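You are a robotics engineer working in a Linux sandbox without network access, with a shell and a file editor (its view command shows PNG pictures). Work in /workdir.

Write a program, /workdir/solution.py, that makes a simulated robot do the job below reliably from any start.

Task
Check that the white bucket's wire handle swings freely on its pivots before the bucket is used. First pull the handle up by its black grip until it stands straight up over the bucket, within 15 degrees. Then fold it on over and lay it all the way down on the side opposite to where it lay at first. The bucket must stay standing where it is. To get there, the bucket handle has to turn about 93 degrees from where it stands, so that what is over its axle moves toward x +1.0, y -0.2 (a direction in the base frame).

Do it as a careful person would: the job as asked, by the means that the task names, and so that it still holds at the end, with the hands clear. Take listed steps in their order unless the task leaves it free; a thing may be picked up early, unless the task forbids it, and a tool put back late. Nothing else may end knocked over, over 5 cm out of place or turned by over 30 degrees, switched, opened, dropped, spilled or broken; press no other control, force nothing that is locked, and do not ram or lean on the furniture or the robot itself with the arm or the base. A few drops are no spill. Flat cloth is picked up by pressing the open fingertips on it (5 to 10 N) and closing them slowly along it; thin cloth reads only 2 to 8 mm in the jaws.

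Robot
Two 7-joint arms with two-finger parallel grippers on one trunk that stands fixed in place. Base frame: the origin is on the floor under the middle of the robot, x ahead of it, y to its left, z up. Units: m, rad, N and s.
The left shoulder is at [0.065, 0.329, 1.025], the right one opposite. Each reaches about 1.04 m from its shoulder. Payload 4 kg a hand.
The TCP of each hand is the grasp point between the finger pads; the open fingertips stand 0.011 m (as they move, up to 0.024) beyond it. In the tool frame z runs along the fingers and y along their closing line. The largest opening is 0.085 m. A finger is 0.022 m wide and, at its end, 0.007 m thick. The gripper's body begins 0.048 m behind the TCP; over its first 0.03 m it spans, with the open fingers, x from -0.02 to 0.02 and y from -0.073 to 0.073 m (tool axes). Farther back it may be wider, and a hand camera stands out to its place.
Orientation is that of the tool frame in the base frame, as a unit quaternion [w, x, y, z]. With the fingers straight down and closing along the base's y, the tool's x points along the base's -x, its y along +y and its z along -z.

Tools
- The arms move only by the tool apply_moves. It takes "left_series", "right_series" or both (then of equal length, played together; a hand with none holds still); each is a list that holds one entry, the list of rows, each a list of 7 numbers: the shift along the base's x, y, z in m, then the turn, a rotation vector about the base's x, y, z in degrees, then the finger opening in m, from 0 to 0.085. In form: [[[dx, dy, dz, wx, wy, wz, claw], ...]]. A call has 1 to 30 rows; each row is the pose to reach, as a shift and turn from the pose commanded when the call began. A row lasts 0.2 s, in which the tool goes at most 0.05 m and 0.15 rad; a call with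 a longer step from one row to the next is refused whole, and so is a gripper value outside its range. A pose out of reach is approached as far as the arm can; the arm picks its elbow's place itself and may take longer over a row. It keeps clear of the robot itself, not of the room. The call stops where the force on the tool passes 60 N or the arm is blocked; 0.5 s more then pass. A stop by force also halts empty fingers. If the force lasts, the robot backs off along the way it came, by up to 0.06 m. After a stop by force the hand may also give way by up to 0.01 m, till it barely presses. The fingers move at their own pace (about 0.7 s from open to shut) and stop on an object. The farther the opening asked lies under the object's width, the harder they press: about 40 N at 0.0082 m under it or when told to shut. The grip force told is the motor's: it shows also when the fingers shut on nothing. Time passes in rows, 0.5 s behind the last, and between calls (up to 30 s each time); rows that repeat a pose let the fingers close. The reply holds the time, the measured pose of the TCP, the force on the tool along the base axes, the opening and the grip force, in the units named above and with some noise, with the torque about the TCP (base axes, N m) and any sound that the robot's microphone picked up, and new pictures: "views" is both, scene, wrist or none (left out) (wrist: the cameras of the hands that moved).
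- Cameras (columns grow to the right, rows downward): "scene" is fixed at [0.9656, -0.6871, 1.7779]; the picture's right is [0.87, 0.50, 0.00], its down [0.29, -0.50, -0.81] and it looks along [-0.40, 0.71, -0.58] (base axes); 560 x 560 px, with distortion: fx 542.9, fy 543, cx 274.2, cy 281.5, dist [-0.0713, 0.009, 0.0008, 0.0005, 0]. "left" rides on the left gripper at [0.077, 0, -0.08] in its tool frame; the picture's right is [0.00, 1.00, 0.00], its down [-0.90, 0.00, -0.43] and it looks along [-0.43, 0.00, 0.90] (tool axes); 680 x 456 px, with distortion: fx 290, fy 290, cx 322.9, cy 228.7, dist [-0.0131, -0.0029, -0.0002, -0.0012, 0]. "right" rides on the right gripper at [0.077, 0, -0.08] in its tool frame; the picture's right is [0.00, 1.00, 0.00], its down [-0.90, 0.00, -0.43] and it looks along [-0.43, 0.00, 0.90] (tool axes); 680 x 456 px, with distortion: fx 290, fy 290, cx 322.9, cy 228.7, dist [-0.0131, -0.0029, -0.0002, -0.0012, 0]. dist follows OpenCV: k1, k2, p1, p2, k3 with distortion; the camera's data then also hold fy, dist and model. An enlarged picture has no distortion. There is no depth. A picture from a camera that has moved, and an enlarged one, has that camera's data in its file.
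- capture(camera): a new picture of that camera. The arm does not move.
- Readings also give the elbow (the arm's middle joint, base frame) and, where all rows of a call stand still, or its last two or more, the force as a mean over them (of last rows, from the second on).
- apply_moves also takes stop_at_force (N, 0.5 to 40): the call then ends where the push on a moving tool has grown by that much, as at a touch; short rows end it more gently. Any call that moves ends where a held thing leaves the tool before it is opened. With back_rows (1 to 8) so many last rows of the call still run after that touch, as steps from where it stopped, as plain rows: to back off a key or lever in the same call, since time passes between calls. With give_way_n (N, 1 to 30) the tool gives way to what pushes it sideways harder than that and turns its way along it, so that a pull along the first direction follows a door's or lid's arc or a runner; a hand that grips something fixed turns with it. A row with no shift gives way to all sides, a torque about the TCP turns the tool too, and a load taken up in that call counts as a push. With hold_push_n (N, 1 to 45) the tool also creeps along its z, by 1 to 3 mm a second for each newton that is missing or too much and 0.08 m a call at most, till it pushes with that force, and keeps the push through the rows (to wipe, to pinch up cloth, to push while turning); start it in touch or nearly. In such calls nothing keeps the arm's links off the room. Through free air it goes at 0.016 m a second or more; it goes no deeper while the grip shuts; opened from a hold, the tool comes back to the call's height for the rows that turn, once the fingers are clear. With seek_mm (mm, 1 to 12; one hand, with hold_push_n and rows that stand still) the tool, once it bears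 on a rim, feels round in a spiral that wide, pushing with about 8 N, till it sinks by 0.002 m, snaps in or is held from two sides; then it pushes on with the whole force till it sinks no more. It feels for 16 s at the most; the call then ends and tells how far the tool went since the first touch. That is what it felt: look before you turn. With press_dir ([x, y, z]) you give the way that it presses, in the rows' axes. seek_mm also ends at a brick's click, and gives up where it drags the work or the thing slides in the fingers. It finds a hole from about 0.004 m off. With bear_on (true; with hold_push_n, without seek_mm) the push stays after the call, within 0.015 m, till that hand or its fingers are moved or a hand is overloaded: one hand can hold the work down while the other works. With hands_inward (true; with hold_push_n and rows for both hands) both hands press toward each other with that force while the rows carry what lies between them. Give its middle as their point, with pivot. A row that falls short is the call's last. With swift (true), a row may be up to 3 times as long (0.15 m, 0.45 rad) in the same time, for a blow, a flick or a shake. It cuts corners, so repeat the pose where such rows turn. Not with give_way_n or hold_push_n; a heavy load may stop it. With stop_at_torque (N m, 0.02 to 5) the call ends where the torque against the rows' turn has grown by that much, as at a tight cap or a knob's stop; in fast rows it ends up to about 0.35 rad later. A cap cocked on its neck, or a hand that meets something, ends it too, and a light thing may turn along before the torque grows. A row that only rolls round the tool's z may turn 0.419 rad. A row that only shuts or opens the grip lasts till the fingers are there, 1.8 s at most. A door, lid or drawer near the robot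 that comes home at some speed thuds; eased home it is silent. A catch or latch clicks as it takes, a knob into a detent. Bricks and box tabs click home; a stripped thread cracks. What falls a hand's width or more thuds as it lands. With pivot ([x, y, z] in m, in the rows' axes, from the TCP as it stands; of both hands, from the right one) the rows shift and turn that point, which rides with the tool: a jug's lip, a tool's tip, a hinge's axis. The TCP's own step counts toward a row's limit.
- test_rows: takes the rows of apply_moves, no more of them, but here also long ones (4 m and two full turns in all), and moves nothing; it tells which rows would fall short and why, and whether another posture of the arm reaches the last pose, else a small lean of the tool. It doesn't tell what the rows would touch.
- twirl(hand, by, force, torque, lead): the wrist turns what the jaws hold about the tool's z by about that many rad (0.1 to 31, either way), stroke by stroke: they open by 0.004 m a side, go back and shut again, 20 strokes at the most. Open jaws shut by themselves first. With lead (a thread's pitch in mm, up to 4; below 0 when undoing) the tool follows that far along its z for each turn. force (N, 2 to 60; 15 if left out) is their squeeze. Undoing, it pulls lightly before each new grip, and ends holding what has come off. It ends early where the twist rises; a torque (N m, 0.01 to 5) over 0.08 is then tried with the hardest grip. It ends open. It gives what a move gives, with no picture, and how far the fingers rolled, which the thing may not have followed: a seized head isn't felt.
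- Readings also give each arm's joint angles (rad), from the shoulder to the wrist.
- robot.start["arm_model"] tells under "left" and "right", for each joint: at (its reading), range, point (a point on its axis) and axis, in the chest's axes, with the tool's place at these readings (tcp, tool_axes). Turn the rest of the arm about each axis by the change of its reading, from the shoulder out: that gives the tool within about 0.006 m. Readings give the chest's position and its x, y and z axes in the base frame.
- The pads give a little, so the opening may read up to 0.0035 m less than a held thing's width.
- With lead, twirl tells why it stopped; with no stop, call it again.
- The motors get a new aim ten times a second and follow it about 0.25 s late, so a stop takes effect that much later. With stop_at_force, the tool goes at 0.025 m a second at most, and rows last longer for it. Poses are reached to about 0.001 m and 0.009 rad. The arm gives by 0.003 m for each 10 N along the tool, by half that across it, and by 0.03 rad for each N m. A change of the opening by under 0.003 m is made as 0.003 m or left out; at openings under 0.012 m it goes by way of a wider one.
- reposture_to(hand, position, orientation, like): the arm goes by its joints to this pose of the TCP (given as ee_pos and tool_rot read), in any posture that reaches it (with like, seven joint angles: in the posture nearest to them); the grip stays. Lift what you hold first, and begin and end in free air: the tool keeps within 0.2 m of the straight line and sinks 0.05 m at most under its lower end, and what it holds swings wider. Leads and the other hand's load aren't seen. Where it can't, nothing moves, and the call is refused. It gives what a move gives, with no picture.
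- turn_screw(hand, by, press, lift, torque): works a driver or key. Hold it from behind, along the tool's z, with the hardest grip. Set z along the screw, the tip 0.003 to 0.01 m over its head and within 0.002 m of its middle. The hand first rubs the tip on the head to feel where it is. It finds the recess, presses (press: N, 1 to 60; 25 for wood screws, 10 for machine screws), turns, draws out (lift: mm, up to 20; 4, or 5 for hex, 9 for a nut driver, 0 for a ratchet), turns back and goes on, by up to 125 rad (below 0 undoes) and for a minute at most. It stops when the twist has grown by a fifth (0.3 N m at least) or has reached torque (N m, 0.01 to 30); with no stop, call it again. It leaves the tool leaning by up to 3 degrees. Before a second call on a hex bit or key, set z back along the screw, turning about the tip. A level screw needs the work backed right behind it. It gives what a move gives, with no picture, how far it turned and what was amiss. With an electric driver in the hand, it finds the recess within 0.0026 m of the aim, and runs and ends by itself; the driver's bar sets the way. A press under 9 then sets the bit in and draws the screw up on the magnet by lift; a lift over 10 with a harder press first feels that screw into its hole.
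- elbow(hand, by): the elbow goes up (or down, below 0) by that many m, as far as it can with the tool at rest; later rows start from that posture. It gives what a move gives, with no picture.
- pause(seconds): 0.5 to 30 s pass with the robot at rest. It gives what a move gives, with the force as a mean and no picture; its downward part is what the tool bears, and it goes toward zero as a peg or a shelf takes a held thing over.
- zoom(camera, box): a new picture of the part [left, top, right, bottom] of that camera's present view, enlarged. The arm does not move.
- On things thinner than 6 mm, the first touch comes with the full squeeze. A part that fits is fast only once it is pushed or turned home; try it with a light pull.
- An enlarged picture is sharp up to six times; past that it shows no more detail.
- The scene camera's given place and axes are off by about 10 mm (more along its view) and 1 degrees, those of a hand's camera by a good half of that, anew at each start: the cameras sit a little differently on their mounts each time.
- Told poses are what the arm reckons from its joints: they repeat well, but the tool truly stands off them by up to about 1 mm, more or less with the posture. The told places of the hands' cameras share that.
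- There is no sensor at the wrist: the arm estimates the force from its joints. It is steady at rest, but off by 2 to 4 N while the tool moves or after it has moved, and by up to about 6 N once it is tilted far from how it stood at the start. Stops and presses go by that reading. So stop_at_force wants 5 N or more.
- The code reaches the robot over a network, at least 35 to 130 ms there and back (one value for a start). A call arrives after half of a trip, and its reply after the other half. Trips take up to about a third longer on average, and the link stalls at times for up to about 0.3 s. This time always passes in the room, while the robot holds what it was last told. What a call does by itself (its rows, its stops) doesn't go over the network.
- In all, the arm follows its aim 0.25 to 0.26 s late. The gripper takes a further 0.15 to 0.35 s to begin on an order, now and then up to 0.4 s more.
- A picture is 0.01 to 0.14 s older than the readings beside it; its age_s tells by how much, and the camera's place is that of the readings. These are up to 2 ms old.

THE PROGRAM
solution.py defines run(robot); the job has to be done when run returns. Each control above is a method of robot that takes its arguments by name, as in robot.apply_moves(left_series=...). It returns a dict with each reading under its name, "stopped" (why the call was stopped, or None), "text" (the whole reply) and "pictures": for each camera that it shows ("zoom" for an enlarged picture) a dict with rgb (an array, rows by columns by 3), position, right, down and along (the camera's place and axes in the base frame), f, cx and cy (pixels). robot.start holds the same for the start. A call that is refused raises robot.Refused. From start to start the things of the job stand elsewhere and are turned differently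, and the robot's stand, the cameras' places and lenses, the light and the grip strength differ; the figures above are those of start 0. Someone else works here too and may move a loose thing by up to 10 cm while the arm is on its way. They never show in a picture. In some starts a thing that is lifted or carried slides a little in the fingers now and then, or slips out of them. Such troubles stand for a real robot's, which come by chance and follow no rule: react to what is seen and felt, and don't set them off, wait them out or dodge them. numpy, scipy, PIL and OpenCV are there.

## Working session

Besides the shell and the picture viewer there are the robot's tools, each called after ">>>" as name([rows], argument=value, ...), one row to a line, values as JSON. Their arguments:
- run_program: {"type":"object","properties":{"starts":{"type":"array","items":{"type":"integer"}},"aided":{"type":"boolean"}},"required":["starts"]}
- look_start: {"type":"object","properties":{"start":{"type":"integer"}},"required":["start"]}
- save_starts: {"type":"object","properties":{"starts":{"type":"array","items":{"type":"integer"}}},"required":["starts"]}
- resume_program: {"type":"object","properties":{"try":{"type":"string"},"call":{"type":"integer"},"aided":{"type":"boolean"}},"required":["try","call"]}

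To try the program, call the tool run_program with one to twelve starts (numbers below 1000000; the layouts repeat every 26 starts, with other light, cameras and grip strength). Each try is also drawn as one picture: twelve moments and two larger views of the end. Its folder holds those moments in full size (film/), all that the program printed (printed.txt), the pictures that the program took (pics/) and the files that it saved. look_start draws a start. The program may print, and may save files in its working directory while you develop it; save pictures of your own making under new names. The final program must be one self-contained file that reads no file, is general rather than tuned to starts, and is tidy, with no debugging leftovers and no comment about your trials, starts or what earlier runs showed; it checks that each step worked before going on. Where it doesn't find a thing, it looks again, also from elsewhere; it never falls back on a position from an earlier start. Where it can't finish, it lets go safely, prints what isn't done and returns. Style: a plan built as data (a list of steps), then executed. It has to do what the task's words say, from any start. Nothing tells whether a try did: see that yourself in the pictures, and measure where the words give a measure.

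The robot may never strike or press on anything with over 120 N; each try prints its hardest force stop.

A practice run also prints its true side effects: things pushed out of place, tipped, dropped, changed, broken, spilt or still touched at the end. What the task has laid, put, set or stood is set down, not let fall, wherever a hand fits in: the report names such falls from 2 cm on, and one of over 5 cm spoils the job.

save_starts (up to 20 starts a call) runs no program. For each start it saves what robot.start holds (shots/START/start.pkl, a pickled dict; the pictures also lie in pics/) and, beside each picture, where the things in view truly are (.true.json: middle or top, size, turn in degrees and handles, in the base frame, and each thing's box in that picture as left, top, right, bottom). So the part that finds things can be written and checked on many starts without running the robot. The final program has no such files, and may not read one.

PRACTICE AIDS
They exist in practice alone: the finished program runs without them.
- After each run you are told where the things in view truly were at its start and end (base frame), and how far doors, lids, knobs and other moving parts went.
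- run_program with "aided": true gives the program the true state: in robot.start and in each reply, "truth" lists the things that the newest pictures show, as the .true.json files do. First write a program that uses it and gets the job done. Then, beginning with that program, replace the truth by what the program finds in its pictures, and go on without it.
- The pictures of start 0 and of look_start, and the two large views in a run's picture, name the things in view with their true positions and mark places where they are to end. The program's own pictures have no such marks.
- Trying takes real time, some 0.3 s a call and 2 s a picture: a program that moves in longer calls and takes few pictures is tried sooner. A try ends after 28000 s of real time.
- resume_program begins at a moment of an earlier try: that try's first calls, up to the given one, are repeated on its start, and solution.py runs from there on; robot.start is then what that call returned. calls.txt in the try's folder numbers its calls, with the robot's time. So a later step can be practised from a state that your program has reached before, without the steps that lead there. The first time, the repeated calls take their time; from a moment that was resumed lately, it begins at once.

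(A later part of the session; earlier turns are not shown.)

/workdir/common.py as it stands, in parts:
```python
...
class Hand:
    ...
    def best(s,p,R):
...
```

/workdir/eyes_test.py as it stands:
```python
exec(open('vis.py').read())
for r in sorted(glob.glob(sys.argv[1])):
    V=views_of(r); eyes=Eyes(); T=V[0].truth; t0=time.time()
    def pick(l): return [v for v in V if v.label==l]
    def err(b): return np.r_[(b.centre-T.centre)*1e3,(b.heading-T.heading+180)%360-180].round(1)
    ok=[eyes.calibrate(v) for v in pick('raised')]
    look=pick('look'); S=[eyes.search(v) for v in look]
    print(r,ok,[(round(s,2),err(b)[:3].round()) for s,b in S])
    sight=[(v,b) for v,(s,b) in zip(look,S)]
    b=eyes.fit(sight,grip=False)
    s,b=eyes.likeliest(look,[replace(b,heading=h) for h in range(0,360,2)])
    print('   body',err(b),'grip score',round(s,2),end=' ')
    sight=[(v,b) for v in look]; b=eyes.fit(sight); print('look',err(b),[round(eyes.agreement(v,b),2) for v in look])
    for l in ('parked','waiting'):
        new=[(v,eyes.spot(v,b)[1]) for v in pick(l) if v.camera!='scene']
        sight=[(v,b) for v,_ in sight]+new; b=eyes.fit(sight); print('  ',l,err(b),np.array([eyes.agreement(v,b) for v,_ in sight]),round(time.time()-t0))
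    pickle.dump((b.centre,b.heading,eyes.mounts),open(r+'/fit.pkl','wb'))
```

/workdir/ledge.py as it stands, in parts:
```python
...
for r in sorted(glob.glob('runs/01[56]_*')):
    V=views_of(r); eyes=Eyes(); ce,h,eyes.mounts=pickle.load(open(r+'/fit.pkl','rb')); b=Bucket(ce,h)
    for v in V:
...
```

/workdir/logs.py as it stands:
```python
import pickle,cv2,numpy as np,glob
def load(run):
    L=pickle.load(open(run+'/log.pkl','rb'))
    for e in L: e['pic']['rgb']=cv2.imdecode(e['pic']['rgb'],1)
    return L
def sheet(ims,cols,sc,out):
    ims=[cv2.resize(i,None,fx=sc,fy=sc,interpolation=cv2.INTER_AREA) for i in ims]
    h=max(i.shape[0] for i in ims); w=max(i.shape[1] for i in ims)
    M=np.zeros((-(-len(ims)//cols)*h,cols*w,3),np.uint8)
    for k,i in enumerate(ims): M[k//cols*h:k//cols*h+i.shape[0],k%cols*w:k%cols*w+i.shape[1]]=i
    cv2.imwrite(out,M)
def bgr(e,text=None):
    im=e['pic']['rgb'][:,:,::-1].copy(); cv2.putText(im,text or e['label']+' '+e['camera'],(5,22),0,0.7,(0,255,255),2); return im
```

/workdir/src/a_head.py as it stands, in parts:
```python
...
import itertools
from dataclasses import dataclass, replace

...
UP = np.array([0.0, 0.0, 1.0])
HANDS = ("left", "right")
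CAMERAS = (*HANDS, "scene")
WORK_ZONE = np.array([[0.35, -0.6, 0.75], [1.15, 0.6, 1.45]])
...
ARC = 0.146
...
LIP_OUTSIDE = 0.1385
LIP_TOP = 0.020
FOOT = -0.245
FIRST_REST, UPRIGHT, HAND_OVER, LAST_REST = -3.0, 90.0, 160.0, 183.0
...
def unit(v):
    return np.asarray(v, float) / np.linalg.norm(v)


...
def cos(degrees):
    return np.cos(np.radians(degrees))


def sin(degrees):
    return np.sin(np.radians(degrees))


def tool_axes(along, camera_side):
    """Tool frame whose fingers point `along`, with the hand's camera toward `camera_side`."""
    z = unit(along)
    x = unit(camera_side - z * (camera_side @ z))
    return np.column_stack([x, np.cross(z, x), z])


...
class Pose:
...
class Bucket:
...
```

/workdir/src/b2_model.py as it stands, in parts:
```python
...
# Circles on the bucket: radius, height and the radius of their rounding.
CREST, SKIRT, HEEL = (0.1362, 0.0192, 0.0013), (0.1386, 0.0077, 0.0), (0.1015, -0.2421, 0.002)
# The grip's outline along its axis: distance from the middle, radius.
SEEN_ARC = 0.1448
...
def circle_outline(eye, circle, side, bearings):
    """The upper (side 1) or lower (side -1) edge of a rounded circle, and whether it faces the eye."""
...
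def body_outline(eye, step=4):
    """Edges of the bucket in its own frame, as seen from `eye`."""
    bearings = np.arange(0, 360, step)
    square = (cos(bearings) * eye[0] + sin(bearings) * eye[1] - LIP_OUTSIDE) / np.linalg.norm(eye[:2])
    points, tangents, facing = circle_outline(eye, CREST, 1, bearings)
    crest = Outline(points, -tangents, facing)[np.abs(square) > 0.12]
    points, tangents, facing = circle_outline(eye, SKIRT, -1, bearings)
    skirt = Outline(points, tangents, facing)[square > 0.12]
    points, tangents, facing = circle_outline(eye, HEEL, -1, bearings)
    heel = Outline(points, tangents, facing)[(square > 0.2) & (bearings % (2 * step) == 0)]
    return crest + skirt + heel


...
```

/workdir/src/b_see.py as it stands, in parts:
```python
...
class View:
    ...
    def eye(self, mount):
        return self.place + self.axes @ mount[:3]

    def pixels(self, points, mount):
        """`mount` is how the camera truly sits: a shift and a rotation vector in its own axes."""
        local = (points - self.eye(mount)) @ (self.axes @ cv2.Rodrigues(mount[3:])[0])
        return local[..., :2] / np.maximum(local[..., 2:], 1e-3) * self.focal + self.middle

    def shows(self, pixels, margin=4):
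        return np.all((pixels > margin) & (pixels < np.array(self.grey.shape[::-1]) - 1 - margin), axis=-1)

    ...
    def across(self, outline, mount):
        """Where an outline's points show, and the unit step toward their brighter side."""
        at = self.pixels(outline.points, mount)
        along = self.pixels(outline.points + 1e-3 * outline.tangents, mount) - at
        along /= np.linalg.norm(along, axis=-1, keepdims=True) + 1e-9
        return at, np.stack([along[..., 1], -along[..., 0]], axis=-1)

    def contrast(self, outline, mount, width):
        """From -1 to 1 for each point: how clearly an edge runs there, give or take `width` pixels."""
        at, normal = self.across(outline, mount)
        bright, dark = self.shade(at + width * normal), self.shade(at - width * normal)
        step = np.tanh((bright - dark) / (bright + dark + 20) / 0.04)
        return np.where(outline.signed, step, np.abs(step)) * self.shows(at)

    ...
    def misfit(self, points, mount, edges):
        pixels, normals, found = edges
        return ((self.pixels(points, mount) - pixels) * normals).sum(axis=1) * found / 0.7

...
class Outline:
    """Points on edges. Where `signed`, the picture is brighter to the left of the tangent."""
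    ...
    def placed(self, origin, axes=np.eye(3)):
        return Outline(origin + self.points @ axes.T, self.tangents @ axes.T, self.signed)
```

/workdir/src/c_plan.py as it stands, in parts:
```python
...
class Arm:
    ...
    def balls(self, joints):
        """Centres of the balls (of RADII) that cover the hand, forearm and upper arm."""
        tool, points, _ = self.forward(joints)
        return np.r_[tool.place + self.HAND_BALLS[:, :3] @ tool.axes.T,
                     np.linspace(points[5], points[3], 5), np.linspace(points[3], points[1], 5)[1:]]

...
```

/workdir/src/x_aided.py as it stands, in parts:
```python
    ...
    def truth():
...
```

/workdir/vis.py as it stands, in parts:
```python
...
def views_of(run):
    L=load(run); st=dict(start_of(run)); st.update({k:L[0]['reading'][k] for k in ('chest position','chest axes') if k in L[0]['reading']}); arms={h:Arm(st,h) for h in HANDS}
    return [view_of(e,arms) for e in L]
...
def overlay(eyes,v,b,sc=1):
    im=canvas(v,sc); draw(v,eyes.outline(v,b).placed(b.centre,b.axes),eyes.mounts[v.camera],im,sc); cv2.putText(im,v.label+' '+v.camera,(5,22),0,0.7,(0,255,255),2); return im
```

```bash
cd /workdir && python - <<'EOF'
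s=open('src/b2_model.py').read()
s=s.replace("CREST, SKIRT, HEEL = (0.1362, 0.0192, 0.0013), (0.1386, 0.0077, 0.0), (0.1015, -0.2421, 0.002)","CREST, SKIRT, HEEL = (0.1362, 0.0192, 0.0013), (0.1386, 0.0077, 0.0), (0.1015, -0.2421, 0.002)\nLEDGE = (0.133, 0.0112, 0.0)")
s=s.replace("    return crest + skirt + heel","    points, tangents, facing = circle_outline(eye, LEDGE, 1, bearings)\n    ledge = Outline(points, tangents, ~facing)[square < -0.6]\n    return crest + skirt + heel + ledge")
open('src/b2_model.py','w').write(s)
EOF
sed -i 's/\[(round(s,2),err(b)\[:3\].round()) for s,b in S\]/*[np.r_[s,err(b)[:3].round()] for s,b in S]/; s/\[round(eyes.agreement(v,b),2) for v in look\]/np.array([eyes.agreement(v,b) for v in look])/' eyes_test.py; python eyes_test.py 'runs/01[56]_*'
```

```text
runs/015_start0 [True, True] [  0.87 -15.   -12.   -25.  ] [ 0.9  4.  -2.  -1. ] [ 0.87  4.    4.   -2.  ]
   body [ 0.2  0.7  0.5 -0.5] grip score 0.64 look [ 2.3  0.7 -0.1  0. ] [0.89 0.77 0.87]
   parked [-0.1 -0.4 -0.1 -0.1] [0.89 0.75 0.86 0.85 0.94] 9
   waiting [ 0.3 -0.5 -1.1 -0.1] [0.89 0.75 0.85 0.84 0.92 0.8 ] 9
runs/015_start1 [True, True] [ 0.85 14.    8.    9.  ] [ 0.87  1.   -2.   -1.  ] [ 0.9  2.  -2.   2. ]
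   body [-1.2 -0.1  0.4 -0.1] grip score 0.99 look [ 0.3 -0.3 -0.1 -0. ] [0.9  0.9  0.95]
   parked [-0.4 -0.3 -0.1 -0.1] [0.9  0.9  0.95 0.89 0.93] 10
   waiting [-0.3 -0.4 -0.4 -0.1] [0.9  0.9  0.95 0.9  0.93 0.84] 10
runs/016_start10 [True, True] [ 0.87 22.    0.   -2.  ] [ 0.88 10.   -6.   -4.  ] [ 0.87  1.    6.   -2.  ]
   body [ 0.1  0.3  0.6 -0.3] grip score 0.66 look [ 0.6  0.7  0.5 -0.3] [0.91 0.88 0.88]
   parked [-0.8 -0.9  0.3  0.2] [0.91 0.84 0.85 0.91 0.87] 9
   waiting [-0.9 -0.5  1.1  0.2] [0.91 0.86 0.85 0.91 0.88 0.8 ] 10
runs/016_start12 [True, True] [  0.89 -13.     2.     2.  ] [ 0.86 -2.    1.    7.  ] [0.84 0.   2.   0.  ]
   body [-3.4  1.4  1.1 -5.5] grip score 0.75 look [-2.   0.9  0.9 -2. ] [0.81 0.88 0.82]
   parked [-1.4  0.4 -0.  -0.6] [0.81 0.9  0.83 0.84 0.74] 9
   waiting [-1.4  0.6  0.9 -0.6] [0.81 0.91 0.82 0.84 0.75 0.74] 9
runs/016_start13 [True, True] [  0.78  -3.   -16.     6.  ] [ 0.85 -0.    4.    3.  ] [ 0.85 -2.    3.    3.  ]
   body [-1.   1.8  1.   0.7] grip score 1.0 look [-0.5  1.7  0.9  0.1] [0.87 0.86 0.88]
   parked [-0.3  0.3  1.   0.1] [0.87 0.86 0.86 0.77 0.82] 9
   waiting [-0.4  1.   0.4  0.1] [0.87 0.85 0.85 0.76 0.82 0.75] 9
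runs/016_start14 [True, True] [  0.87   4.   -11.    -2.  ] [ 0.85  4.   -2.    0.  ] [ 0.93  4.   10.   -0.  ]
   body [-2.5  0.7  1.3 -0. ] grip score 0.84 look [0.1 1.  0.2 0.2] [0.9  0.87 0.95]
   parked [-0.9  0.5  0.4 -0.1] [0.91 0.85 0.94 0.85 0.92] 9
   waiting [-0.4  0.2 -0.5 -0.3] [0.91 0.85 0.94 0.86 0.91 0.77] 9
runs/016_start17 [True, True] [  0.88  -2.    -7.   -16.  ] [ 0.91 -3.    3.    5.  ] [ 0.87  2.    5.   -1.  ]
   body [-0.2  2.2  0.6  0.5] grip score 1.0 look [0.1 1.7 0.6 0.2] [0.93 0.93 0.91]
   parked [-0.2  1.3  0.5 -0. ] [0.93 0.93 0.89 0.86 0.87] 9
   waiting [-0.   1.   0.1 -0.1] [0.93 0.93 0.9  0.86 0.88 0.81] 9
runs/016_start18 [True, True] [ 0.84 -6.   11.   -4.  ] [ 0.89  5.   -0.   -1.  ] [0.91 1.   7.   1.  ]
   body [-1.1  0.5  1.  -0.9] grip score 0.78 look [-0.1  0.8  0.8  0.4] [0.89 0.9  0.93]
   parked [-0.1 -0.7 -0.2  0.1] [0.89 0.88 0.92 0.91 0.93] 9
   waiting [ 0.  -0.7 -0.4  0.1] [0.89 0.88 0.92 0.91 0.93 0.87] 9
runs/016_start19 [True, True] [  0.84  -8.    10.   -17.  ] [ 0.9  1.  -1.   1. ] [0.85 2.   9.   0.  ]
   body [ 0.8  1.8  0.8 -0.7] grip score 1.0 look [ 1.2  0.6  0.  -0.1] [0.94 0.95 0.88]
   parked [ 0.9  1.4 -0.2 -0.1] [0.94 0.95 0.88 0.87 0.9 ] 8
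   waiting [ 0.9  0.7 -0.6 -0.1] [0.94 0.95 0.87 0.88 0.88 0.87] 8
runs/016_start2 [True, True] [ 0.79 20.   13.   -0.  ] [ 0.92  6.   -4.   -2.  ] [ 0.91 -1.    3.    3.  ]
   body [ 0.3  0.3  0.5 -0.9] grip score 0.68 look [1.1 0.1 0.3 0.1] [0.81 0.93 0.89]
   parked [ 1.1 -0.9 -0.7  0. ] [0.8  0.93 0.88 0.9  0.94] 9
   waiting [ 1.  -0.8 -0.3  0.1] [0.8  0.93 0.88 0.89 0.93 0.78] 9
runs/016_start3 [True, True] [  0.91  -3.   -14.    -7.  ] [ 0.89  2.   -2.    0.  ] [ 0.9  6.   7.  -0. ]
   body [-0.1  1.7  0.1  0.3] grip score 0.83 look [2.1 1.3 0.1 0.4] [0.94 0.84 0.88]
   parked [ 1.2  0.8 -0.3  0.4] [0.94 0.84 0.88 0.97 0.93] 9
   waiting [ 1.6  0.8 -1.8  0.6] [0.94 0.83 0.9  0.92 0.94 0.77] 9
runs/016_start5 [True, True] [ 0.86 -4.    6.    8.  ] [ 0.85 -6.    3.    6.  ] [0.8 1.  2.  1. ]
   body [-1.6  0.4  0.4 -1.5] grip score 0.66 look [0.9 0.9 0.2 0. ] [0.69 0.9  0.85]
   parked [0.4 0.5 0.4 0.1] [0.68 0.9  0.85 0.62 0.82] 9
   waiting [0.6 0.7 0.  0.1] [0.68 0.9  0.85 0.62 0.82 0.87] 9
runs/016_start6 [True, True] [ 0.86 10.   16.    5.  ] [ 0.85  2.   -3.    0.  ] [0.88 0.   0.   2.  ]
   body [-1.5  0.4  0.6  0.2] grip score 1.0 look [-0.8  0.3  0.6 -0.2] [0.96 0.88 0.89]
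   parked [-0.1  0.1  0.3 -0.1] [0.96 0.87 0.89 0.81 0.75] 9
   waiting [-0.2 -0.1 -0.3 -0.2] [0.96 0.88 0.88 0.81 0.76 0.77] 9
runs/016_start7 [True, True] [ 0.75 14.   12.   19.  ] [ 0.84 -4.    1.    5.  ] [ 0.8  7.  12.  -5. ]
   body [-2.3  1.8  1.1 -0.6] grip score 0.76 look [-0.5  1.6  0.5 -0.2] [0.68 0.87 0.84]
   parked [-1.3  0.9  0.8 -0.1] [0.68 0.88 0.84 0.75 0.87] 8
   waiting [-1.   1.   0.4 -0.1] [0.68 0.87 0.84 0.75 0.87 0.74] 9
```

```bash
cd /workdir && cat > src/b2_model.py <<'EOF'


# Edges of an open finger against the room, in mm in the tool frame: from, to, number of points.
FINGER_EDGES = (((10.0, -49.0, 9.7), (9.4, -43.5, 10.3), 4), ((7.2, -43.3, 12.2), (-4.7, -43.2, 12.1), 6),
                ((-11.3, -43.1, 4.6), (-11.4, -43.2, -24.0), 14), ((-10.8, -43.6, -26.2), (-10.7, -46.0, -26.4), 2),
                ((6.9, -56.6, -23.2), (6.7, -56.7, -9.7), 8), ((6.2, -70.3, -33.2), (6.7, -65.5, -31.9), 4))
HAND_CAMERA = Pose(np.array([0.077, 0.0, -0.08]),
                   np.array([[0, -0.90274, -0.43018], [1, 0, 0], [0, -0.43018, 0.90274]]))
# Circles on the bucket: radius, height and the radius of their rounding.
CREST, SKIRT = (0.1362, 0.0192, 0.0013), (0.1386, 0.0077, 0.0)
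LEDGE, HEEL = (0.133, 0.0112, 0.0), (0.1015, -0.2421, 0.002)
# The grip's outline along its axis: distance from the middle, radius.
BARREL = ((0.0, 0.0102), (0.040, 0.0088), (0.044, 0.0053))
SEEN_ARC = 0.1448


def in_sight(eye, points, balls):
    """Which points no ball (x, y, z, radius) hides from the eye."""
    reach = np.linalg.norm(points - eye, axis=1, keepdims=True)
    rays, centres = (points - eye) / reach, balls[:, :3] - eye
    nearest = np.clip(rays @ centres.T, 0, reach)[..., None] * rays[:, None]
    return (np.linalg.norm(nearest - centres, axis=-1) > balls[:, 3]).all(axis=1)


def finger_outline(view):
    points = np.concatenate([np.linspace(a, b, n) for a, b, n in FINGER_EDGES]) / 1000
    tangents = np.concatenate([[unit(np.subtract(b, a))] * n for a, b, n in FINGER_EDGES])
    both = Outline(np.r_[points, points * [1, -1, 1]], np.r_[tangents, tangents * [-1, 1, -1]],
                   np.ones(2 * len(points), bool))
    return both.placed(-HAND_CAMERA.place).placed(view.place, view.axes @ HAND_CAMERA.axes.T)


# The outlines below are in the bucket's frame, as seen from `eye`, with the handle at `angle`.

def circle_outline(eye, circle, side, step, nearness):
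    """The upper (side 1) or lower (-1) edge of a circle, over a range from far (-1) to near (1)."""
    radius, height, rounding = circle
    bearings = np.arange(0, 360, step)
    out = np.column_stack([cos(bearings), sin(bearings), np.zeros(len(bearings))])
    points, tangents = radius * out + height * UP, np.cross(UP, out)
    normals = np.cross(eye - points, tangents)
    normals *= side * np.sign(normals[:, 2:]) / np.linalg.norm(normals, axis=1, keepdims=True)
    near = (out @ eye - LIP_OUTSIDE) / np.linalg.norm(eye[:2])
    edge = Outline(points + rounding * normals, -side * tangents, near > 0)
    return edge[(near > nearness[0]) & (near < nearness[1])]


def round_outline(eye, step):
    return (circle_outline(eye, CREST, 1, step, (-2, -0.12)) + circle_outline(eye, CREST, 1, step, (0.12, 1))
            + circle_outline(eye, SKIRT, -1, step, (0.12, 1)) + circle_outline(eye, HEEL, -1, 2 * step, (0.2, 1)))


def rough_outline(eye, angle, step=4):
    """What shows however the bucket is turned."""
    ledge = circle_outline(eye, LEDGE, -1, step, (-2, -0.6))
    return round_outline(eye, step) + replace(ledge, signed=~ledge.signed)


def body_outline(eye, angle):
    """The body's sharp edges, without the spout and what the grip hides."""
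    edges = round_outline(eye, 4)
    spout = (edges.points[:, 0] < -cos(30) * LIP_OUTSIDE) & (edges.points[:, 2] > 0)
    grip = np.array([[SEEN_ARC * cos(angle), y, SEEN_ARC * sin(angle), 0.014] for y in np.linspace(-0.04, 0.04, 6)])
    return edges[in_sight(eye, edges.points, grip) & ~spout]


def grip_outline(eye, angle, count=48):
    """The grip's silhouette, without what the body hides."""
    middle, around = SEEN_ARC * np.array([cos(angle), 0, sin(angle)]), np.arange(0, 360, 10)
    hull = middle + np.concatenate([np.column_stack([radius * cos(around), np.full(36, way * along), radius * sin(around)])
                                    for along, radius in BARREL for way in (1, -1)])
    local = (hull - eye) @ tool_axes(middle - eye, np.array([0.3, 0.5, 0.8]))
    flat = local[:, :2] / local[:, 2:]
    order = cv2.convexHull(flat.astype(np.float32), returnPoints=False)[:, 0]
    order = np.r_[order, order[0]]
    way = np.r_[0, np.cumsum(np.linalg.norm(np.diff(flat[order], axis=0), axis=1))]
    at = np.linspace(0, way[-1], count, endpoint=False)
    leg = np.searchsorted(way, at, side="right") - 1
    tangents = hull[order[leg + 1]] - hull[order[leg]]
    points = hull[order[leg]] + tangents * ((at - way[leg]) / (way[leg + 1] - way[leg]))[:, None]
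    rays = np.linspace(points, eye, 200)[1:]
    body = np.interp(rays[..., 2], [FOOT, 0.004, 0.005, LIP_TOP], [0.105, 0.132, 0.139, 0.139], left=0, right=0)
    edges = Outline(points, tangents / np.linalg.norm(tangents, axis=1, keepdims=True), np.ones(count, bool))
    return edges[(np.linalg.norm(rays[..., :2], axis=-1) >= body).all(axis=0)]


def whole_outline(eye, angle):
    return body_outline(eye, angle) + grip_outline(eye, angle)
EOF
cat > src/b3_eyes.py <<'EOF'


def grid(*counts):
    return np.array(list(itertools.product(*(range(-n, n + 1) for n in counts))), float)


class Eyes:
    """Finds the bucket in pictures, and learns on the way how the cameras sit on their mounts."""
    SPREAD = np.repeat([[0.004, 0.006], [0.004, 0.006], [0.012, 0.018]], 3, axis=1)

    def __init__(self):
        self.mounts = dict(zip(CAMERAS, np.zeros((3, 6))))
        self.finger_views = {}

    def calibrate(self, view):
        """Learn a hand camera's mount from its own open fingers, if they show clearly."""
        outline, shifts = finger_outline(view), grid(16, 16, 5) * [0.001, 0.001, 0.003]
        scores = view.contrast(outline.placed(-(shifts @ view.axes.T)[:, None]), np.zeros(6), 2).mean(axis=1)
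        if scores.max() > 0.7:
            mount = np.r_[shifts[scores.argmax()], 0, 0, 0]
            for reach in (4, 2):
                edges = view.edges(outline, mount, reach)
                mount = least_squares(lambda m: np.r_[view.misfit(outline.points, m, edges), m / self.SPREAD[0]],
                                      mount, loss="soft_l1", x_scale=1e-3).x
            self.mounts[view.camera], self.finger_views[view.camera] = mount, view

    def visible(self, view, bucket, shape):
        """As much of an outline as a view should show."""
        mount = self.mounts[view.camera]
        outline = shape((view.eye(mount) - bucket.centre) @ bucket.axes, bucket.angle)
        points = outline.placed(bucket.centre, bucket.axes).points
        return outline[in_sight(view.eye(mount), points, view.blockers) & view.shows(view.pixels(points, mount))]

    def match(self, views, bucket, shape, shifts=np.zeros((1, 3)), width=1.5):
        """The shift of the bucket that best lays an outline on the pictures' edges."""
        contrasts = np.hstack([view.contrast(self.visible(view, bucket, shape).placed(bucket.centre + shifts[:, None], bucket.axes),
                                             self.mounts[view.camera], width) for view in views])
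        scores = contrasts.sum(axis=1) / max(contrasts.shape[1], 24)
        return Match(scores.max(), replace(bucket, centre=bucket.centre + shifts[scores.argmax()]))

    def spot(self, view, bucket, shape):
        """The bucket by one view alone, within some pixels of a guess."""
        sight = bucket.centre - view.place
        step = 1.2 * np.linalg.norm(sight) / view.focal[0] * np.array([1, 1, np.linalg.norm(sight) / ARC])
        return self.match([view], bucket, shape, grid(8, 8, 8) * step @ tool_axes(sight, UP).T)

    def search(self, view):
        """The likeliest bucket anywhere in a view, still without its heading."""
        mount, lines, found = self.mounts[view.camera], view.lines(), [np.empty((0, 4))]
        step = np.degrees(4 / view.focal[0])
        dips, distances = (g.ravel() for g in np.meshgrid(np.arange(8, 70, step), 0.35 * 1.04 ** np.arange(40)))
        for bearing in np.degrees(np.arctan2(view.axes[1, 2], view.axes[0, 2])) + np.arange(-45, 45, step):
            rays = np.column_stack([cos(bearing) * cos(dips), sin(bearing) * cos(dips), -sin(dips)])
            centres = view.place + distances[:, None] * rays
            centres = centres[np.all((centres > WORK_ZONE[0]) & (centres < WORK_ZONE[1]), axis=1)
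                              & view.shows(view.pixels(centres, mount), 20)]
            if len(centres):
                outline = rough_outline(view.place - centres.mean(axis=0), FIRST_REST, step=10)
                at, normal = view.across(outline.placed(centres[:, None]), mount)
                shown = view.shows(at)
                column, row = np.where(shown[..., None], at + 0.5, 0).astype(int).T
                along = (lines[row, column].T * (normal @ [1, -1j]) ** 2).real
                found.append(np.c_[(along * shown).mean(axis=1), centres])
        found = np.concatenate(found)
        centres, matches = found[np.argsort(-found[:, 0]), 1:], []
        while len(centres) and len(matches) < 4:
            matches.append(self.spot(view, Bucket(centres[0], 0.0), rough_outline))
            centres = centres[np.linalg.norm(view.pixels(centres, mount) - view.pixels(centres[0], mount), axis=1) > 20]
        return max(matches, default=Match(0.0, None))

    def fit(self, sightings, shape):
        """One bucket, and the mounts, to suit several (view, bucket as that view alone has it)."""
        last = sightings[-1][1]

        def unpack(x):
            return (replace(last, centre=last.centre + x[:3], heading=last.heading + np.degrees(x[3])),
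                    dict(zip(CAMERAS, x[4:].reshape(3, 6))))

        def misfits(x):
            bucket, mounts = unpack(x)
            axes = bucket.axes
            return np.concatenate([v.misfit(bucket.centre + p @ axes.T, mounts[v.camera], e) for v, p, e in on_bucket]
                                  + [1.5 * v.misfit(p, mounts[v.camera], e) for v, p, e in on_fingers]
                                  + [x[3:4] / 0.2, x[4:] / self.SPREAD.ravel()])

        x = np.r_[np.zeros(4), np.ravel([self.mounts[camera] for camera in CAMERAS])]
        on_fingers = [(view, finger_outline(view).points, view.edges(finger_outline(view), self.mounts[camera], 2))
                      for camera, view in self.finger_views.items()]
        for reach in (3, 3, 2):
            on_bucket = []
            for view, guess in sightings:
                outline = self.visible(view, guess, shape)
                edges = view.edges(outline.placed(guess.centre, guess.axes), self.mounts[view.camera], reach)
                on_bucket.append((view, outline.points, edges))
            x = least_squares(misfits, x, loss="soft_l1", x_scale=1e-3, max_nfev=25).x
            fitted, self.mounts = unpack(x)
            sightings = [(view, fitted) for view, _ in sightings]
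        return fitted

    def track(self, views, bucket):
        """The bucket after it may have slid a little on the counter."""
        rough = self.match(views, bucket, body_outline, grid(20, 20, 0) * 0.0015, width=2.5)
        return self.match(views, rough.bucket, body_outline, grid(6, 6, 0) * 0.0004)

    def find_grip(self, views, buckets):
        """The one among these buckets whose grip the views show best."""
        return max(self.match(views, bucket, grip_outline, width=2) for bucket in buckets)

    def find_angle(self, views, bucket, least=FIRST_REST, most=LAST_REST):
        return self.find_grip(views, [replace(bucket, angle=a) for a in np.arange(least, most + 0.1, 0.5)])
EOF
python - <<'EOF'
s=open('/workdir/src/b_see.py').read()
s+='''

@dataclass(frozen=True, order=True)
class Match:
    """A bucket, and from -1 to 1 how well pictures show it so."""
    score: float
    bucket: Bucket = field(compare=False)
'''
open('/workdir/src/b_see.py','w').write(s)
s=open('/workdir/src/a_head.py').read()
s=s.replace("import dataclass, replace","import dataclass, field, replace"); open('/workdir/src/a_head.py','w').write(s)
s=open('/workdir/vis.py').read()
s=s.replace("eyes.outline(v,b)","eyes.visible(v,b,whole_outline)"); open('/workdir/vis.py','w').write(s)
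EOF
cat > eyes_test.py <<'EOF'
exec(open('vis.py').read())
for r in sorted(glob.glob(sys.argv[1])):
    V=views_of(r); eyes=Eyes(); T=V[0].truth; t0=time.time()
    def pick(l,*c): return [v for v in V if v.label==l and (not c or v.camera in c)]
    def err(b,T=T): return np.r_[(b.centre-T.centre)*1e3,(b.heading-T.heading+180)%360-180].round(1)
    def agree(vs,b): return np.array([eyes.match([v],b,whole_outline).score for v in vs])
    for v in pick('raised'): eyes.calibrate(v)
    look=pick('look'); S=[eyes.search(v) for v in look]
    print(r,*[np.r_[s.score,err(s.bucket)[:3].round()] for s in S])
    b=eyes.fit([(v,s.bucket) for v,s in zip(look,S)],rough_outline)
    m=eyes.find_grip(look,[replace(b,heading=h) for h in range(0,360,2)]); b=m.bucket
    print('   body',err(b),'grip score',round(m.score,2),end=' ')
    sight=[(v,b) for v in look]; b=eyes.fit(sight,whole_outline); print('look',err(b),agree(look,b))
    for l in ('parked','waiting'):
        new=[(v,eyes.spot(v,b,whole_outline).bucket) for v in pick(l,*HANDS)]
        sight=[(v,b) for v,_ in sight]+new; b=eyes.fit(sight,whole_outline); print('  ',l,err(b),agree([v for v,_ in sight],b),round(time.time()-t0))
    pickle.dump((b.centre,b.heading,eyes.mounts),open(r+'/fit.pkl','wb'))
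    A=pick('waiting')[0].camera; B=[h for h in HANDS if h!=A][0]
    for ls in ([('at90',B)],[('at90',B),('at90','scene'),('at90',A)],[('at160',B)],[('at160',B),('hwait',B)]):
        vs=[v for l,c in ls for v in pick(l,c)]
        if vs:
            m=eyes.track(vs,replace(b,angle=vs[0].truth.angle)); print('   track',ls[-1],err(m.bucket,vs[0].truth),round(m.score,2),'moved',((vs[0].truth.centre-T.centre)*1e3).round(),end=';')
    print(); b=m.bucket
    for l,cs in (('loosed',[A]),('under',[B]),('out',[A]),('out',[B]),('half',[B]),('end',[A]),('end',[B]),('end',['scene']),('end',CAMERAS)):
        vs=pick(l,*cs)
        if vs:
            m=eyes.find_angle(vs,b); print('  ',l,'AB?'[[A,B,'scene'].index(cs[-1])],m.bucket.angle,'/',round(vs[0].truth.angle,1),round(m.score,2),end=';')
    print()
EOF
python eyes_test.py 'runs/01[56]_*'
```

```text
runs/015_start0 [  0.87 -15.   -12.   -25.  ] [ 0.9  4.  -2.  -1. ] [ 0.87  4.    4.   -2.  ]
   body [ 0.2  0.7  0.5 -0.5] grip score 0.67 look [1.9 0.9 0.  0. ] [0.88 0.74 0.85]
   parked [-0.2 -0.4 -0.  -0.1] [0.88 0.72 0.84 0.82 0.92] 9
   waiting [ 0.  -0.4 -0.9 -0.2] [0.88 0.71 0.83 0.81 0.9  0.79] 9
   track ('at90', 'right') [-2.4 -0.4 -0.9 -0.1] 0.93 moved [2. 0. 0.];   track ('at90', 'left') [-1.3  0.2 -0.9 -0.1] 0.92 moved [2. 0. 0.];   track ('at160', 'right') [-2.  -1.3 -0.9 -0. ] 0.81 moved [-4.  2.  0.];   track ('hwait', 'right') [-0.5 -0.2 -0.9 -0. ] 0.81 moved [-4.  2.  0.];
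   loosed A 157.0 / 158.6 0.56;   under B 161.0 / 158.1 0.88;   out A 157.0 / 158.8 0.95;   out B 160.5 / 158.8 0.54;   end A 158.0 / 183.0 0.45;   end B 183.0 / 183.0 0.65;   end ? 181.5 / 183.0 0.86;   end ? 181.5 / 183.0 0.76;
runs/015_start1 [ 0.85 14.    8.    9.  ] [ 0.87  1.   -2.   -1.  ] [ 0.9  2.  -2.   2. ]
   body [-1.2 -0.1  0.4 -0.1] grip score 0.99 look [ 0.6 -0.2 -0.2 -0. ] [0.91 0.9  0.95]
   parked [-0.4 -0.3 -0.2 -0.1] [0.91 0.89 0.94 0.89 0.9 ] 9
   waiting [-0.5 -0.3 -0.3 -0.1] [0.91 0.89 0.94 0.89 0.9  0.84] 10
   track ('at90', 'right') [-1.9 -0.4 -0.3 -0. ] 0.9 moved [2. 0. 0.];   track ('at90', 'left') [-1.5 -1.  -0.3 -0. ] 0.9 moved [2. 0. 0.];   track ('at160', 'right') [-1.2 -0.7 -0.3 -0.4] 0.83 moved [-6.  0.  0.];   track ('hwait', 'right') [-1.6 -0.7 -0.3 -0.4] 0.86 moved [-6.  0.  0.];
   loosed A 135.0 / 158.9 0.4;   under B 160.0 / 158.2 0.63;   out A 157.0 / 159.0 0.83;   out B 160.0 / 159.0 0.65;   end A 160.5 / 183.0 0.31;   end B 181.0 / 183.0 0.86;   end ? 62.5 / 183.0 0.49;   end ? 182.0 / 183.0 0.51;
runs/016_start10 [ 0.87 22.    0.   -2.  ] [ 0.88 10.   -6.   -4.  ] [ 0.87  1.    6.   -2.  ]
   body [ 0.1  0.3  0.6 -0.3] grip score 0.66 look [ 0.6  0.9  0.5 -0.3] [0.86 0.85 0.86]
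   parked [-0.8 -1.   0.5  0.1] [0.86 0.82 0.84 0.87 0.85] 10
   waiting [-0.9 -1.   1.3  0.2] [0.87 0.84 0.84 0.87 0.84 0.8 ] 10
   track ('at90', 'left') [ 1.5 -1.1  1.3 -0.1] 0.87 moved [1. 1. 0.];   track ('at90', 'right') [-1.5 -1.2  1.3 -0.1] 0.89 moved [1. 1. 0.];

runs/016_start12 [  0.89 -13.     2.     2.  ] [ 0.86 -2.    1.    7.  ] [0.84 0.   2.   0.  ]
   body [-3.4  1.4  1.1 -3.5] grip score 0.75 look [-1.6  1.2  0.6 -0.4] [0.77 0.92 0.84]
   parked [-1.4  0.3 -0.2 -0.6] [0.77 0.93 0.84 0.85 0.81] 9
   waiting [-1.4  0.9  1.1 -0.6] [0.77 0.93 0.8  0.86 0.84 0.79] 9
   track ('at90', 'right') [-0.5  1.9  1.1 -0.7] 0.85 moved [ 2. -7.  0.];   track ('at90', 'left') [-1.1  0.4  1.1 -0.7] 0.86 moved [ 2. -7.  0.];   track ('at160', 'right') [-0.8  0.5  1.1 -0.2] 0.6 moved [0. 8. 0.];   track ('hwait', 'right') [ 1.5 -2.2  1.1 -0.2] 0.7 moved [0. 8. 0.];
   loosed A 158.5 / 158.3 0.88;   under B 147.0 / 158.5 0.62;   out A 158.5 / 158.4 0.98;   out B 158.0 / 158.4 0.88;   half B 174.0 / 171.8 0.68;   end A 179.0 / 183.0 0.32;   end B 183.0 / 183.0 0.4;   end ? 183.0 / 183.0 0.6;   end ? 183.0 / 183.0 0.5;
runs/016_start13 [  0.78  -3.   -16.     6.  ] [ 0.85 -0.    4.    3.  ] [ 0.85 -2.    3.    3.  ]
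   body [-1.   1.8  1.   0.7] grip score 1.0 look [-0.4  1.9  0.8  0.2] [0.91 0.9  0.91]
   parked [-0.3  0.3  1.   0.1] [0.91 0.9  0.89 0.9  0.83] 9
   waiting [-0.4  0.8  0.5  0.1] [0.91 0.9  0.88 0.89 0.83 0.8 ] 10
   track ('at90', 'left') [ 0.7 -0.3  0.5  0.6] 0.89 moved [0. 3. 0.];   track ('at90', 'right') [ 0.  -0.7  0.5  0.6] 0.91 moved [0. 3. 0.];   track ('at160', 'left') [-1.6 -1.7  0.5  0.2] 0.77 moved [-1. -3.  0.];   track ('hwait', 'left') [1.  2.3 0.5 0.2] 0.82 moved [-1. -3.  0.];
   loosed A 159.0 / 158.8 0.95;   under B 173.5 / 158.0 0.56;   out A 160.0 / 159.2 0.99;   out B 159.0 / 159.2 0.86;   half B 172.0 / 171.3 0.68;   end A 178.5 / 183.0 0.57;   end B 182.5 / 183.0 0.81;   end ? 183.0 / 183.0 1.0;   end ? 183.0 / 183.0 0.92;
runs/016_start14 [  0.87   4.   -11.    -2.  ] [ 0.85  4.   -2.    0.  ] [ 0.93  4.   10.   -0.  ]
   body [-2.5  0.7  1.3 -0. ] grip score 0.88 look [ 1.8  0.5 -0.9  0.1] [0.9  0.85 0.94]
   parked [-0.8  0.4  0.4 -0.2] [0.9  0.82 0.94 0.83 0.9 ] 9
   waiting [-0.5  0.2 -0.4 -0.3] [0.9  0.82 0.94 0.84 0.89 0.74] 9
   track ('at90', 'right') [-2.4  0.2 -0.4 -0.5] 0.91 moved [2. 0. 0.];   track ('at90', 'left') [-2.  -0.6 -0.4 -0.5] 0.91 moved [2. 0. 0.];   track ('at160', 'right') [-0.9  0.5 -0.4 -0.6] 0.79 moved [-4. -1.  0.];   track ('hwait', 'right') [ 2.   1.9 -0.4 -0.6] 0.78 moved [-4. -1.  0.];
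   loosed A 158.5 / 158.6 0.8;   under B 157.0 / 158.0 0.77;   out A 159.0 / 159.0 0.85;   out B 158.0 / 159.0 0.93;   half B 173.0 / 171.7 0.62;   end A 164.0 / 183.0 0.49;   end B 140.5 / 183.0 0.41;   end ? 183.0 / 183.0 1.0;   end ? 183.0 / 183.0 0.63;
runs/016_start17 [  0.88  -2.    -7.   -16.  ] [ 0.91 -3.    3.    5.  ] [ 0.87  2.    5.   -1.  ]
   body [-0.2  2.2  0.6  0.5] grip score 1.0 look [0.3 2.  0.5 0.2] [0.94 0.96 0.9 ]
   parked [-0.2  1.4  0.5 -0.1] [0.94 0.96 0.88 0.87 0.88] 9
   waiting [-0.   1.2  0.2 -0.1] [0.94 0.96 0.88 0.87 0.88 0.85] 9
   track ('at90', 'right') [-0.8  3.7  0.2 -0.1] 0.81 moved [  6. -21.   0.];   track ('at90', 'left') [-0.   1.2  0.2 -0.1] 0.85 moved [  6. -21.   0.];   track ('at160', 'right') [-0.8  4.5  0.2 -0.1] 0.84 moved [  6. -21.   0.];   track ('hwait', 'right') [-0.4  3.8  0.2 -0.1] 0.89 moved [  6. -21.   0.];
   loosed A 141.0 / -3.0 0.35;   under B 183.0 / -3.0 0.45;   out A 178.0 / -3.0 0.38;   out B 183.0 / -3.0 0.48;   half B 183.0 / -3.0 0.39;   end A 178.0 / -3.0 0.34;   end B 140.0 / -3.0 0.83;   end ? -1.5 / -3.0 1.0;   end ? -1.5 / -3.0 1.0;
runs/016_start18 [ 0.84 -6.   11.   -4.  ] [ 0.89  5.   -0.   -1.  ] [0.91 1.   7.   1.  ]
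   body [-1.1  0.5  1.  -0.9] grip score 0.77 look [-0.   1.2  0.8  0.4] [0.85 0.9  0.92]
   parked [-0.  -0.8 -0.4  0.1] [0.86 0.88 0.91 0.9  0.93] 9
   waiting [-0.1 -0.7 -0.2  0. ] [0.85 0.87 0.9  0.91 0.93 0.89] 9
   track ('at90', 'right') [-1.  -0.1 -0.2  0.1] 0.94 moved [ 2. -1.  0.];   track ('at90', 'left') [-1.  -0.2 -0.2  0.1] 0.94 moved [ 2. -1.  0.];

runs/016_start19 [  0.84  -8.    10.   -17.  ] [ 0.9  1.  -1.   1. ] [0.85 2.   9.   0.  ]
   body [ 0.8  1.8  0.8 -0.7] grip score 1.0 look [ 1.3  0.6  0.  -0.1] [0.93 0.95 0.86]
   parked [ 0.7  1.4 -0.1 -0.2] [0.93 0.95 0.86 0.85 0.89] 9
   waiting [ 0.8  0.9 -0.4 -0.1] [0.93 0.94 0.85 0.87 0.88 0.9 ] 9
   track ('at90', 'right') [ 0.6  2.7 -0.4  0.3] 0.88 moved [ 2. -3.  0.];   track ('at90', 'left') [ 0.7  2.3 -0.4  0.3] 0.86 moved [ 2. -3.  0.];   track ('at160', 'right') [ 1.4  2.  -0.4  0.2] 0.78 moved [2. 2. 0.];   track ('hwait', 'right') [ 1.   2.7 -0.4  0.2] 0.78 moved [2. 2. 0.];
   loosed A 161.5 / 159.6 0.61;   under B 158.5 / 159.2 0.61;   out A 158.0 / 160.0 0.71;   out B 160.0 / 160.0 0.99;   half B 171.5 / 171.9 0.96;   end A 177.0 / 183.0 0.42;   end B 182.0 / 183.0 0.82;   end ? 183.0 / 183.0 1.0;   end ? 182.5 / 183.0 0.9;
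runs/016_start2 [ 0.79 20.   13.   -0.  ] [ 0.92  6.   -4.   -2.  ] [ 0.91 -1.    3.    3.  ]
   body [0.3 0.3 0.5 1.1] grip score 0.73 look [0.9 0.6 0.3 0.1] [0.79 0.92 0.87]
   parked [ 1.3 -0.8 -1.  -0. ] [0.79 0.93 0.87 0.9  0.93] 9
   waiting [ 0.9 -1.  -0.1  0. ] [0.81 0.93 0.87 0.89 0.92 0.77] 9
   track ('at90', 'left') [ 1.3 -0.  -0.1  0. ] 0.93 moved [2. 1. 0.];   track ('at90', 'right') [ 0.1 -0.8 -0.1  0. ] 0.93 moved [2. 1. 0.];   track ('at160', 'left') [-0.2 -0.6 -0.1 -0. ] 0.78 moved [-3. -1.  0.];   track ('hwait', 'left') [ 3.9 -1.1 -0.1 -0. ] 0.85 moved [-3. -1.  0.];
   loosed A 159.0 / 159.1 0.73;   under B 160.5 / 158.2 0.61;   out A 158.0 / 159.3 0.78;   out B 159.5 / 159.3 1.0;   half B 171.5 / 171.4 0.66;   end A 178.5 / 183.0 0.46;   end B 182.5 / 183.0 0.93;   end ? 180.5 / 183.0 1.0;   end ? 182.5 / 183.0 0.93;
runs/016_start3 [  0.91  -3.   -14.    -7.  ] [ 0.89  2.   -2.    0.  ] [ 0.9  6.   7.  -0. ]
   body [-0.1  1.7  0.1  0.3] grip score 0.83 look [2.2 1.6 0.  0.4] [0.94 0.82 0.86]
   parked [ 1.1  0.9 -0.2  0.5] [0.94 0.82 0.86 0.96 0.92] 9
   waiting [ 1.5  1.4 -1.6  0.6] [0.94 0.79 0.87 0.87 0.93 0.72] 9
   track ('at90', 'right') [ 2.4  1.3 -1.6  0.3] 0.93 moved [ 1. -1.  0.];   track ('at90', 'left') [ 1.6  1.3 -1.6  0.3] 0.89 moved [ 1. -1.  0.];

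runs/016_start5 [ 0.86 -4.    6.    8.  ] [ 0.85 -6.    3.    6.  ] [0.8 1.  2.  1. ]
   body [-1.6  0.4  0.4  0.5] grip score 0.61 look [ 1.3  1.6  0.2 -0. ] [0.59 0.92 0.86]
   parked [0.6 0.4 0.2 0.1] [0.59 0.92 0.86 0.81 0.89] 10
   waiting [0.6 0.6 0.1 0.1] [0.76 0.92 0.86 0.8  0.89 0.91] 10
   track ('at90', 'left') [-2.8  1.2  0.1 -0. ] 0.85 moved [2. 1. 0.];   track ('at90', 'right') [ 0.2  0.8  0.1 -0. ] 0.85 moved [2. 1. 0.];

runs/016_start6 [ 0.86 10.   16.    5.  ] [ 0.85  2.   -3.    0.  ] [0.88 0.   0.   2.  ]
   body [-1.5  0.4  0.6  0.2] grip score 1.0 look [-0.6  0.4  0.6 -0.2] [0.96 0.92 0.9 ]
   parked [-0.2  0.2  0.4 -0.2] [0.96 0.92 0.9  0.84 0.8 ] 9
   waiting [-0.3  0.2 -0.1 -0.2] [0.96 0.92 0.89 0.85 0.8  0.82] 9
   track ('at90', 'right') [ 0.6  0.7 -0.1  0.1] 0.79 moved [ 1. -4.  0.];   track ('at90', 'left') [-0.9  1.9 -0.1  0.1] 0.88 moved [ 1. -4.  0.];   track ('at160', 'right') [-0.8  1.3 -0.1 -0.3] 0.79 moved [-1.  4.  0.];   track ('hwait', 'right') [ 0.6 -0.1 -0.1 -0.3] 0.75 moved [-1.  4.  0.];
   loosed A 158.0 / 158.9 0.88;   under B 161.0 / 158.3 0.72;   out A 158.0 / 159.2 0.9;   out B 159.5 / 159.2 0.84;   half B 171.5 / 171.7 0.93;   end A 178.0 / 183.0 0.39;   end B 183.0 / 183.0 0.59;   end ? 183.0 / 183.0 1.0;   end ? 183.0 / 183.0 0.82;
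runs/016_start7 [ 0.75 14.   12.   19.  ] [ 0.84 -4.    1.    5.  ] [ 0.8  7.  12.  -5. ]
   body [-2.3  1.8  1.1 -0.6] grip score 0.76 look [-0.2  1.8  0.5 -0.2] [0.64 0.94 0.85]
   parked [-1.1  0.9  0.6 -0.3] [0.64 0.94 0.84 0.92 0.89] 9
   waiting [-1.   0.7  0.5 -0.1] [0.64 0.94 0.85 0.92 0.9  0.75] 9
   track ('at90', 'left') [-5.6  0.7  0.5  0. ] 0.93 moved [2. 2. 0.];   track ('at90', 'right') [-0.3 -0.6  0.5  0. ] 0.83 moved [2. 2. 0.];   track ('at160', 'left') [ 3.3 -1.   0.5 -0. ] 0.74 moved [-4. -2.  0.];   track ('hwait', 'left') [-2.2  0.2  0.5 -0. ] 0.75 moved [-4. -2.  0.];
   loosed A 158.0 / 159.1 0.57;   under B 158.0 / 158.2 0.76;   out A 156.5 / 159.4 0.8;   out B 160.0 / 159.4 0.96;   half B 172.5 / 171.6 0.94;   end A 165.5 / 183.0 0.28;   end B 182.5 / 183.0 0.82;   end ? 8.5 / 183.0 0.33;   end ? 182.5 / 183.0 0.47;
```

```bash
cd /workdir && grep -h SETBACK runs/016_*/printed.txt; cat runs/016_start3/printed.txt runs/016_start17/printed.txt; python -c "
from logs import *
L=load('runs/016_start2'); r=L[-1]['reading']; print({k:v for k,v in r.items() if k!='truth'})"
```

```text
SETBACK the right hand ended 0.022 m off its aim (stopped in row 8 (right hand): the held thing left the tool; the commanded pose is now the measured one)
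SETBACK the left hand ended 0.025 m off its aim (stopped in row 8 (left hand): the held thing left the tool; the commanded pose is now the measured one)
SETBACK the left hand ended 0.000 m off its aim (stopped in row 12 (left hand): the held thing left the tool; the commanded pose is now the measured one)
SETBACK the right hand ended 0.032 m off its aim (stopped in row 6 (right hand): the held thing left the tool; the commanded pose is now the measured one)
['left', -30, 26, 1] ['right', -1, 48, 35, 10.0]
parked  t=48 moved [0. 0. 0.] head 155.7 angle -3 tilt 0 0.0851 0.1
lifted  t=56 moved [0. 0. 0.] head 155.6 angle 28 tilt 0 0.0851 0.1
deep    t=62 moved [0. 0. 0.] head 156.0 angle 28 tilt 0 0.0208 3.3
at90    t=68 moved [ 1. -1.  0.] head 156.0 angle 90 tilt 0 0.0205 3.6
at115   t=72 moved [ 2. -2.  0.] head 156.0 angle 115 tilt 0 0.0205 3.6
SETBACK the left hand ended 0.000 m off its aim (stopped in row 12 (left hand): the held thing left the tool; the commanded pose is now the measured one)
['left', 15, 26, 1] ['right', -1, 48, 35, 10.0]
parked  t=48 moved [0. 0. 0.] head 99.5 angle -3 tilt 0 0.0853 0.2
lifted  t=57 moved [ 2. -7.  0.] head 100.1 angle 26 tilt 0 0.0853 0.0
deep    t=64 moved [  6. -21.   0.] head 99.5 angle -3 tilt 0 0.0192 0.0
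at90    t=70 moved [  6. -21.   0.] head 99.5 angle -3 tilt 0 0.0192 0.1
at115   t=74 moved [  6. -21.   0.] head 99.5 angle -3 tilt 0 0.0192 0.0
at140   t=77 moved [  6. -21.   0.] head 99.5 angle -3 tilt 0 0.0192 0.0
at160   t=80 moved [  6. -21.   0.] head 99.5 angle -3 tilt 0 0.0192 0.0
[0.279, 0.618, -0.084, 1.073, -1.025, 0.796, -0.147]
under   t=89 moved [  7. -19.   0.] head 99.5 angle -3 tilt 0 0.0192 0.0
[0.021, 0.304, -0.927, 1.92, -1.227, -1.101, -0.494]
out     t=96 moved [  7. -19.   0.] head 99.5 angle -3 tilt 0 0.04 0.0
half    t=99 moved [  7. -19.   0.] head 99.5 angle -3 tilt 0 0.04 0.0
end     t=107 moved [  7. -19.   0.] head 99.5 angle -3 tilt 0 0.04 0.1
{'stopped': None, 'text': "clock: 108.3\nleft_ee_pos: [0.6611, 0.2862, 1.3498]\nleft_tool_rot: [0.592, 0.705, 0.301, 0.251]\nleft_contact_force: [-0.6, 0.3, -2.2]\nleft_wrist_torque: [-0.22, -0.32, -0.04]\nleft_gripper_width: 0.0853\nleft_finger_force: 0.0\nleft_joint angles: [-0.379, 0.248, 0.051, 1.417, -1.433, 1.185, 0.03]\nleft_elbow: [0.1542, 0.3728, 1.4329]\nright_ee_pos: [0.7816, 0.0268, 1.2738]\nright_tool_rot: [-0.514, 0.772, -0.341, 0.153]\nright_contact_force: [-2.8, -1.2, -0.2]\nright_wrist_torque: [-0.1, -0.2, -0.19]\nright_gripper_width: 0.0403\nright_finger_force: 0.0\nright_joint angles: [0.353, 0.627, 0.23, 0.826, -0.976, 0.876, -0.745]\nright_elbow: [0.2943, -0.25, 1.3651]\nleft joints allow a turn about the tool's z of: [2.967, -2.967]\nchest position: [-0.0, 0.0, 1.0249]\nchest axes: [[1.0, 0.0, 0.0], [0.0, 1.0, 0.0], [0.0, 0.0, 1.0]]", 'clock': 108.3, 'left_ee_pos': [0.6611, 0.2862, 1.3498], 'left_tool_rot': [0.592, 0.705, 0.301, 0.251], 'left_contact_force': [-0.6, 0.3, -2.2], 'left_wrist_torque': [-0.22, -0.32, -0.04], 'left_gripper_width': 0.0853, 'left_finger_force': 0.0, 'left_joint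 angles': [-0.379, 0.248, 0.051, 1.417, -1.433, 1.185, 0.03], 'left_elbow': [0.1542, 0.3728, 1.4329], 'right_ee_pos': [0.7816, 0.0268, 1.2738], 'right_tool_rot': [-0.514, 0.772, -0.341, 0.153], 'right_contact_force': [-2.8, -1.2, -0.2], 'right_wrist_torque': [-0.1, -0.2, -0.19], 'right_gripper_width': 0.0403, 'right_finger_force': 0.0, 'right_joint angles': [0.353, 0.627, 0.23, 0.826, -0.976, 0.876, -0.745], 'right_elbow': [0.2943, -0.25, 1.3651], "left joints allow a turn about the tool's z of": [2.967, -2.967], 'chest position': [-0.0, 0.0, 1.0249], 'chest axes': [[1.0, 0.0, 0.0], [0.0, 1.0, 0.0], [0.0, 0.0, 1.0]]}
```

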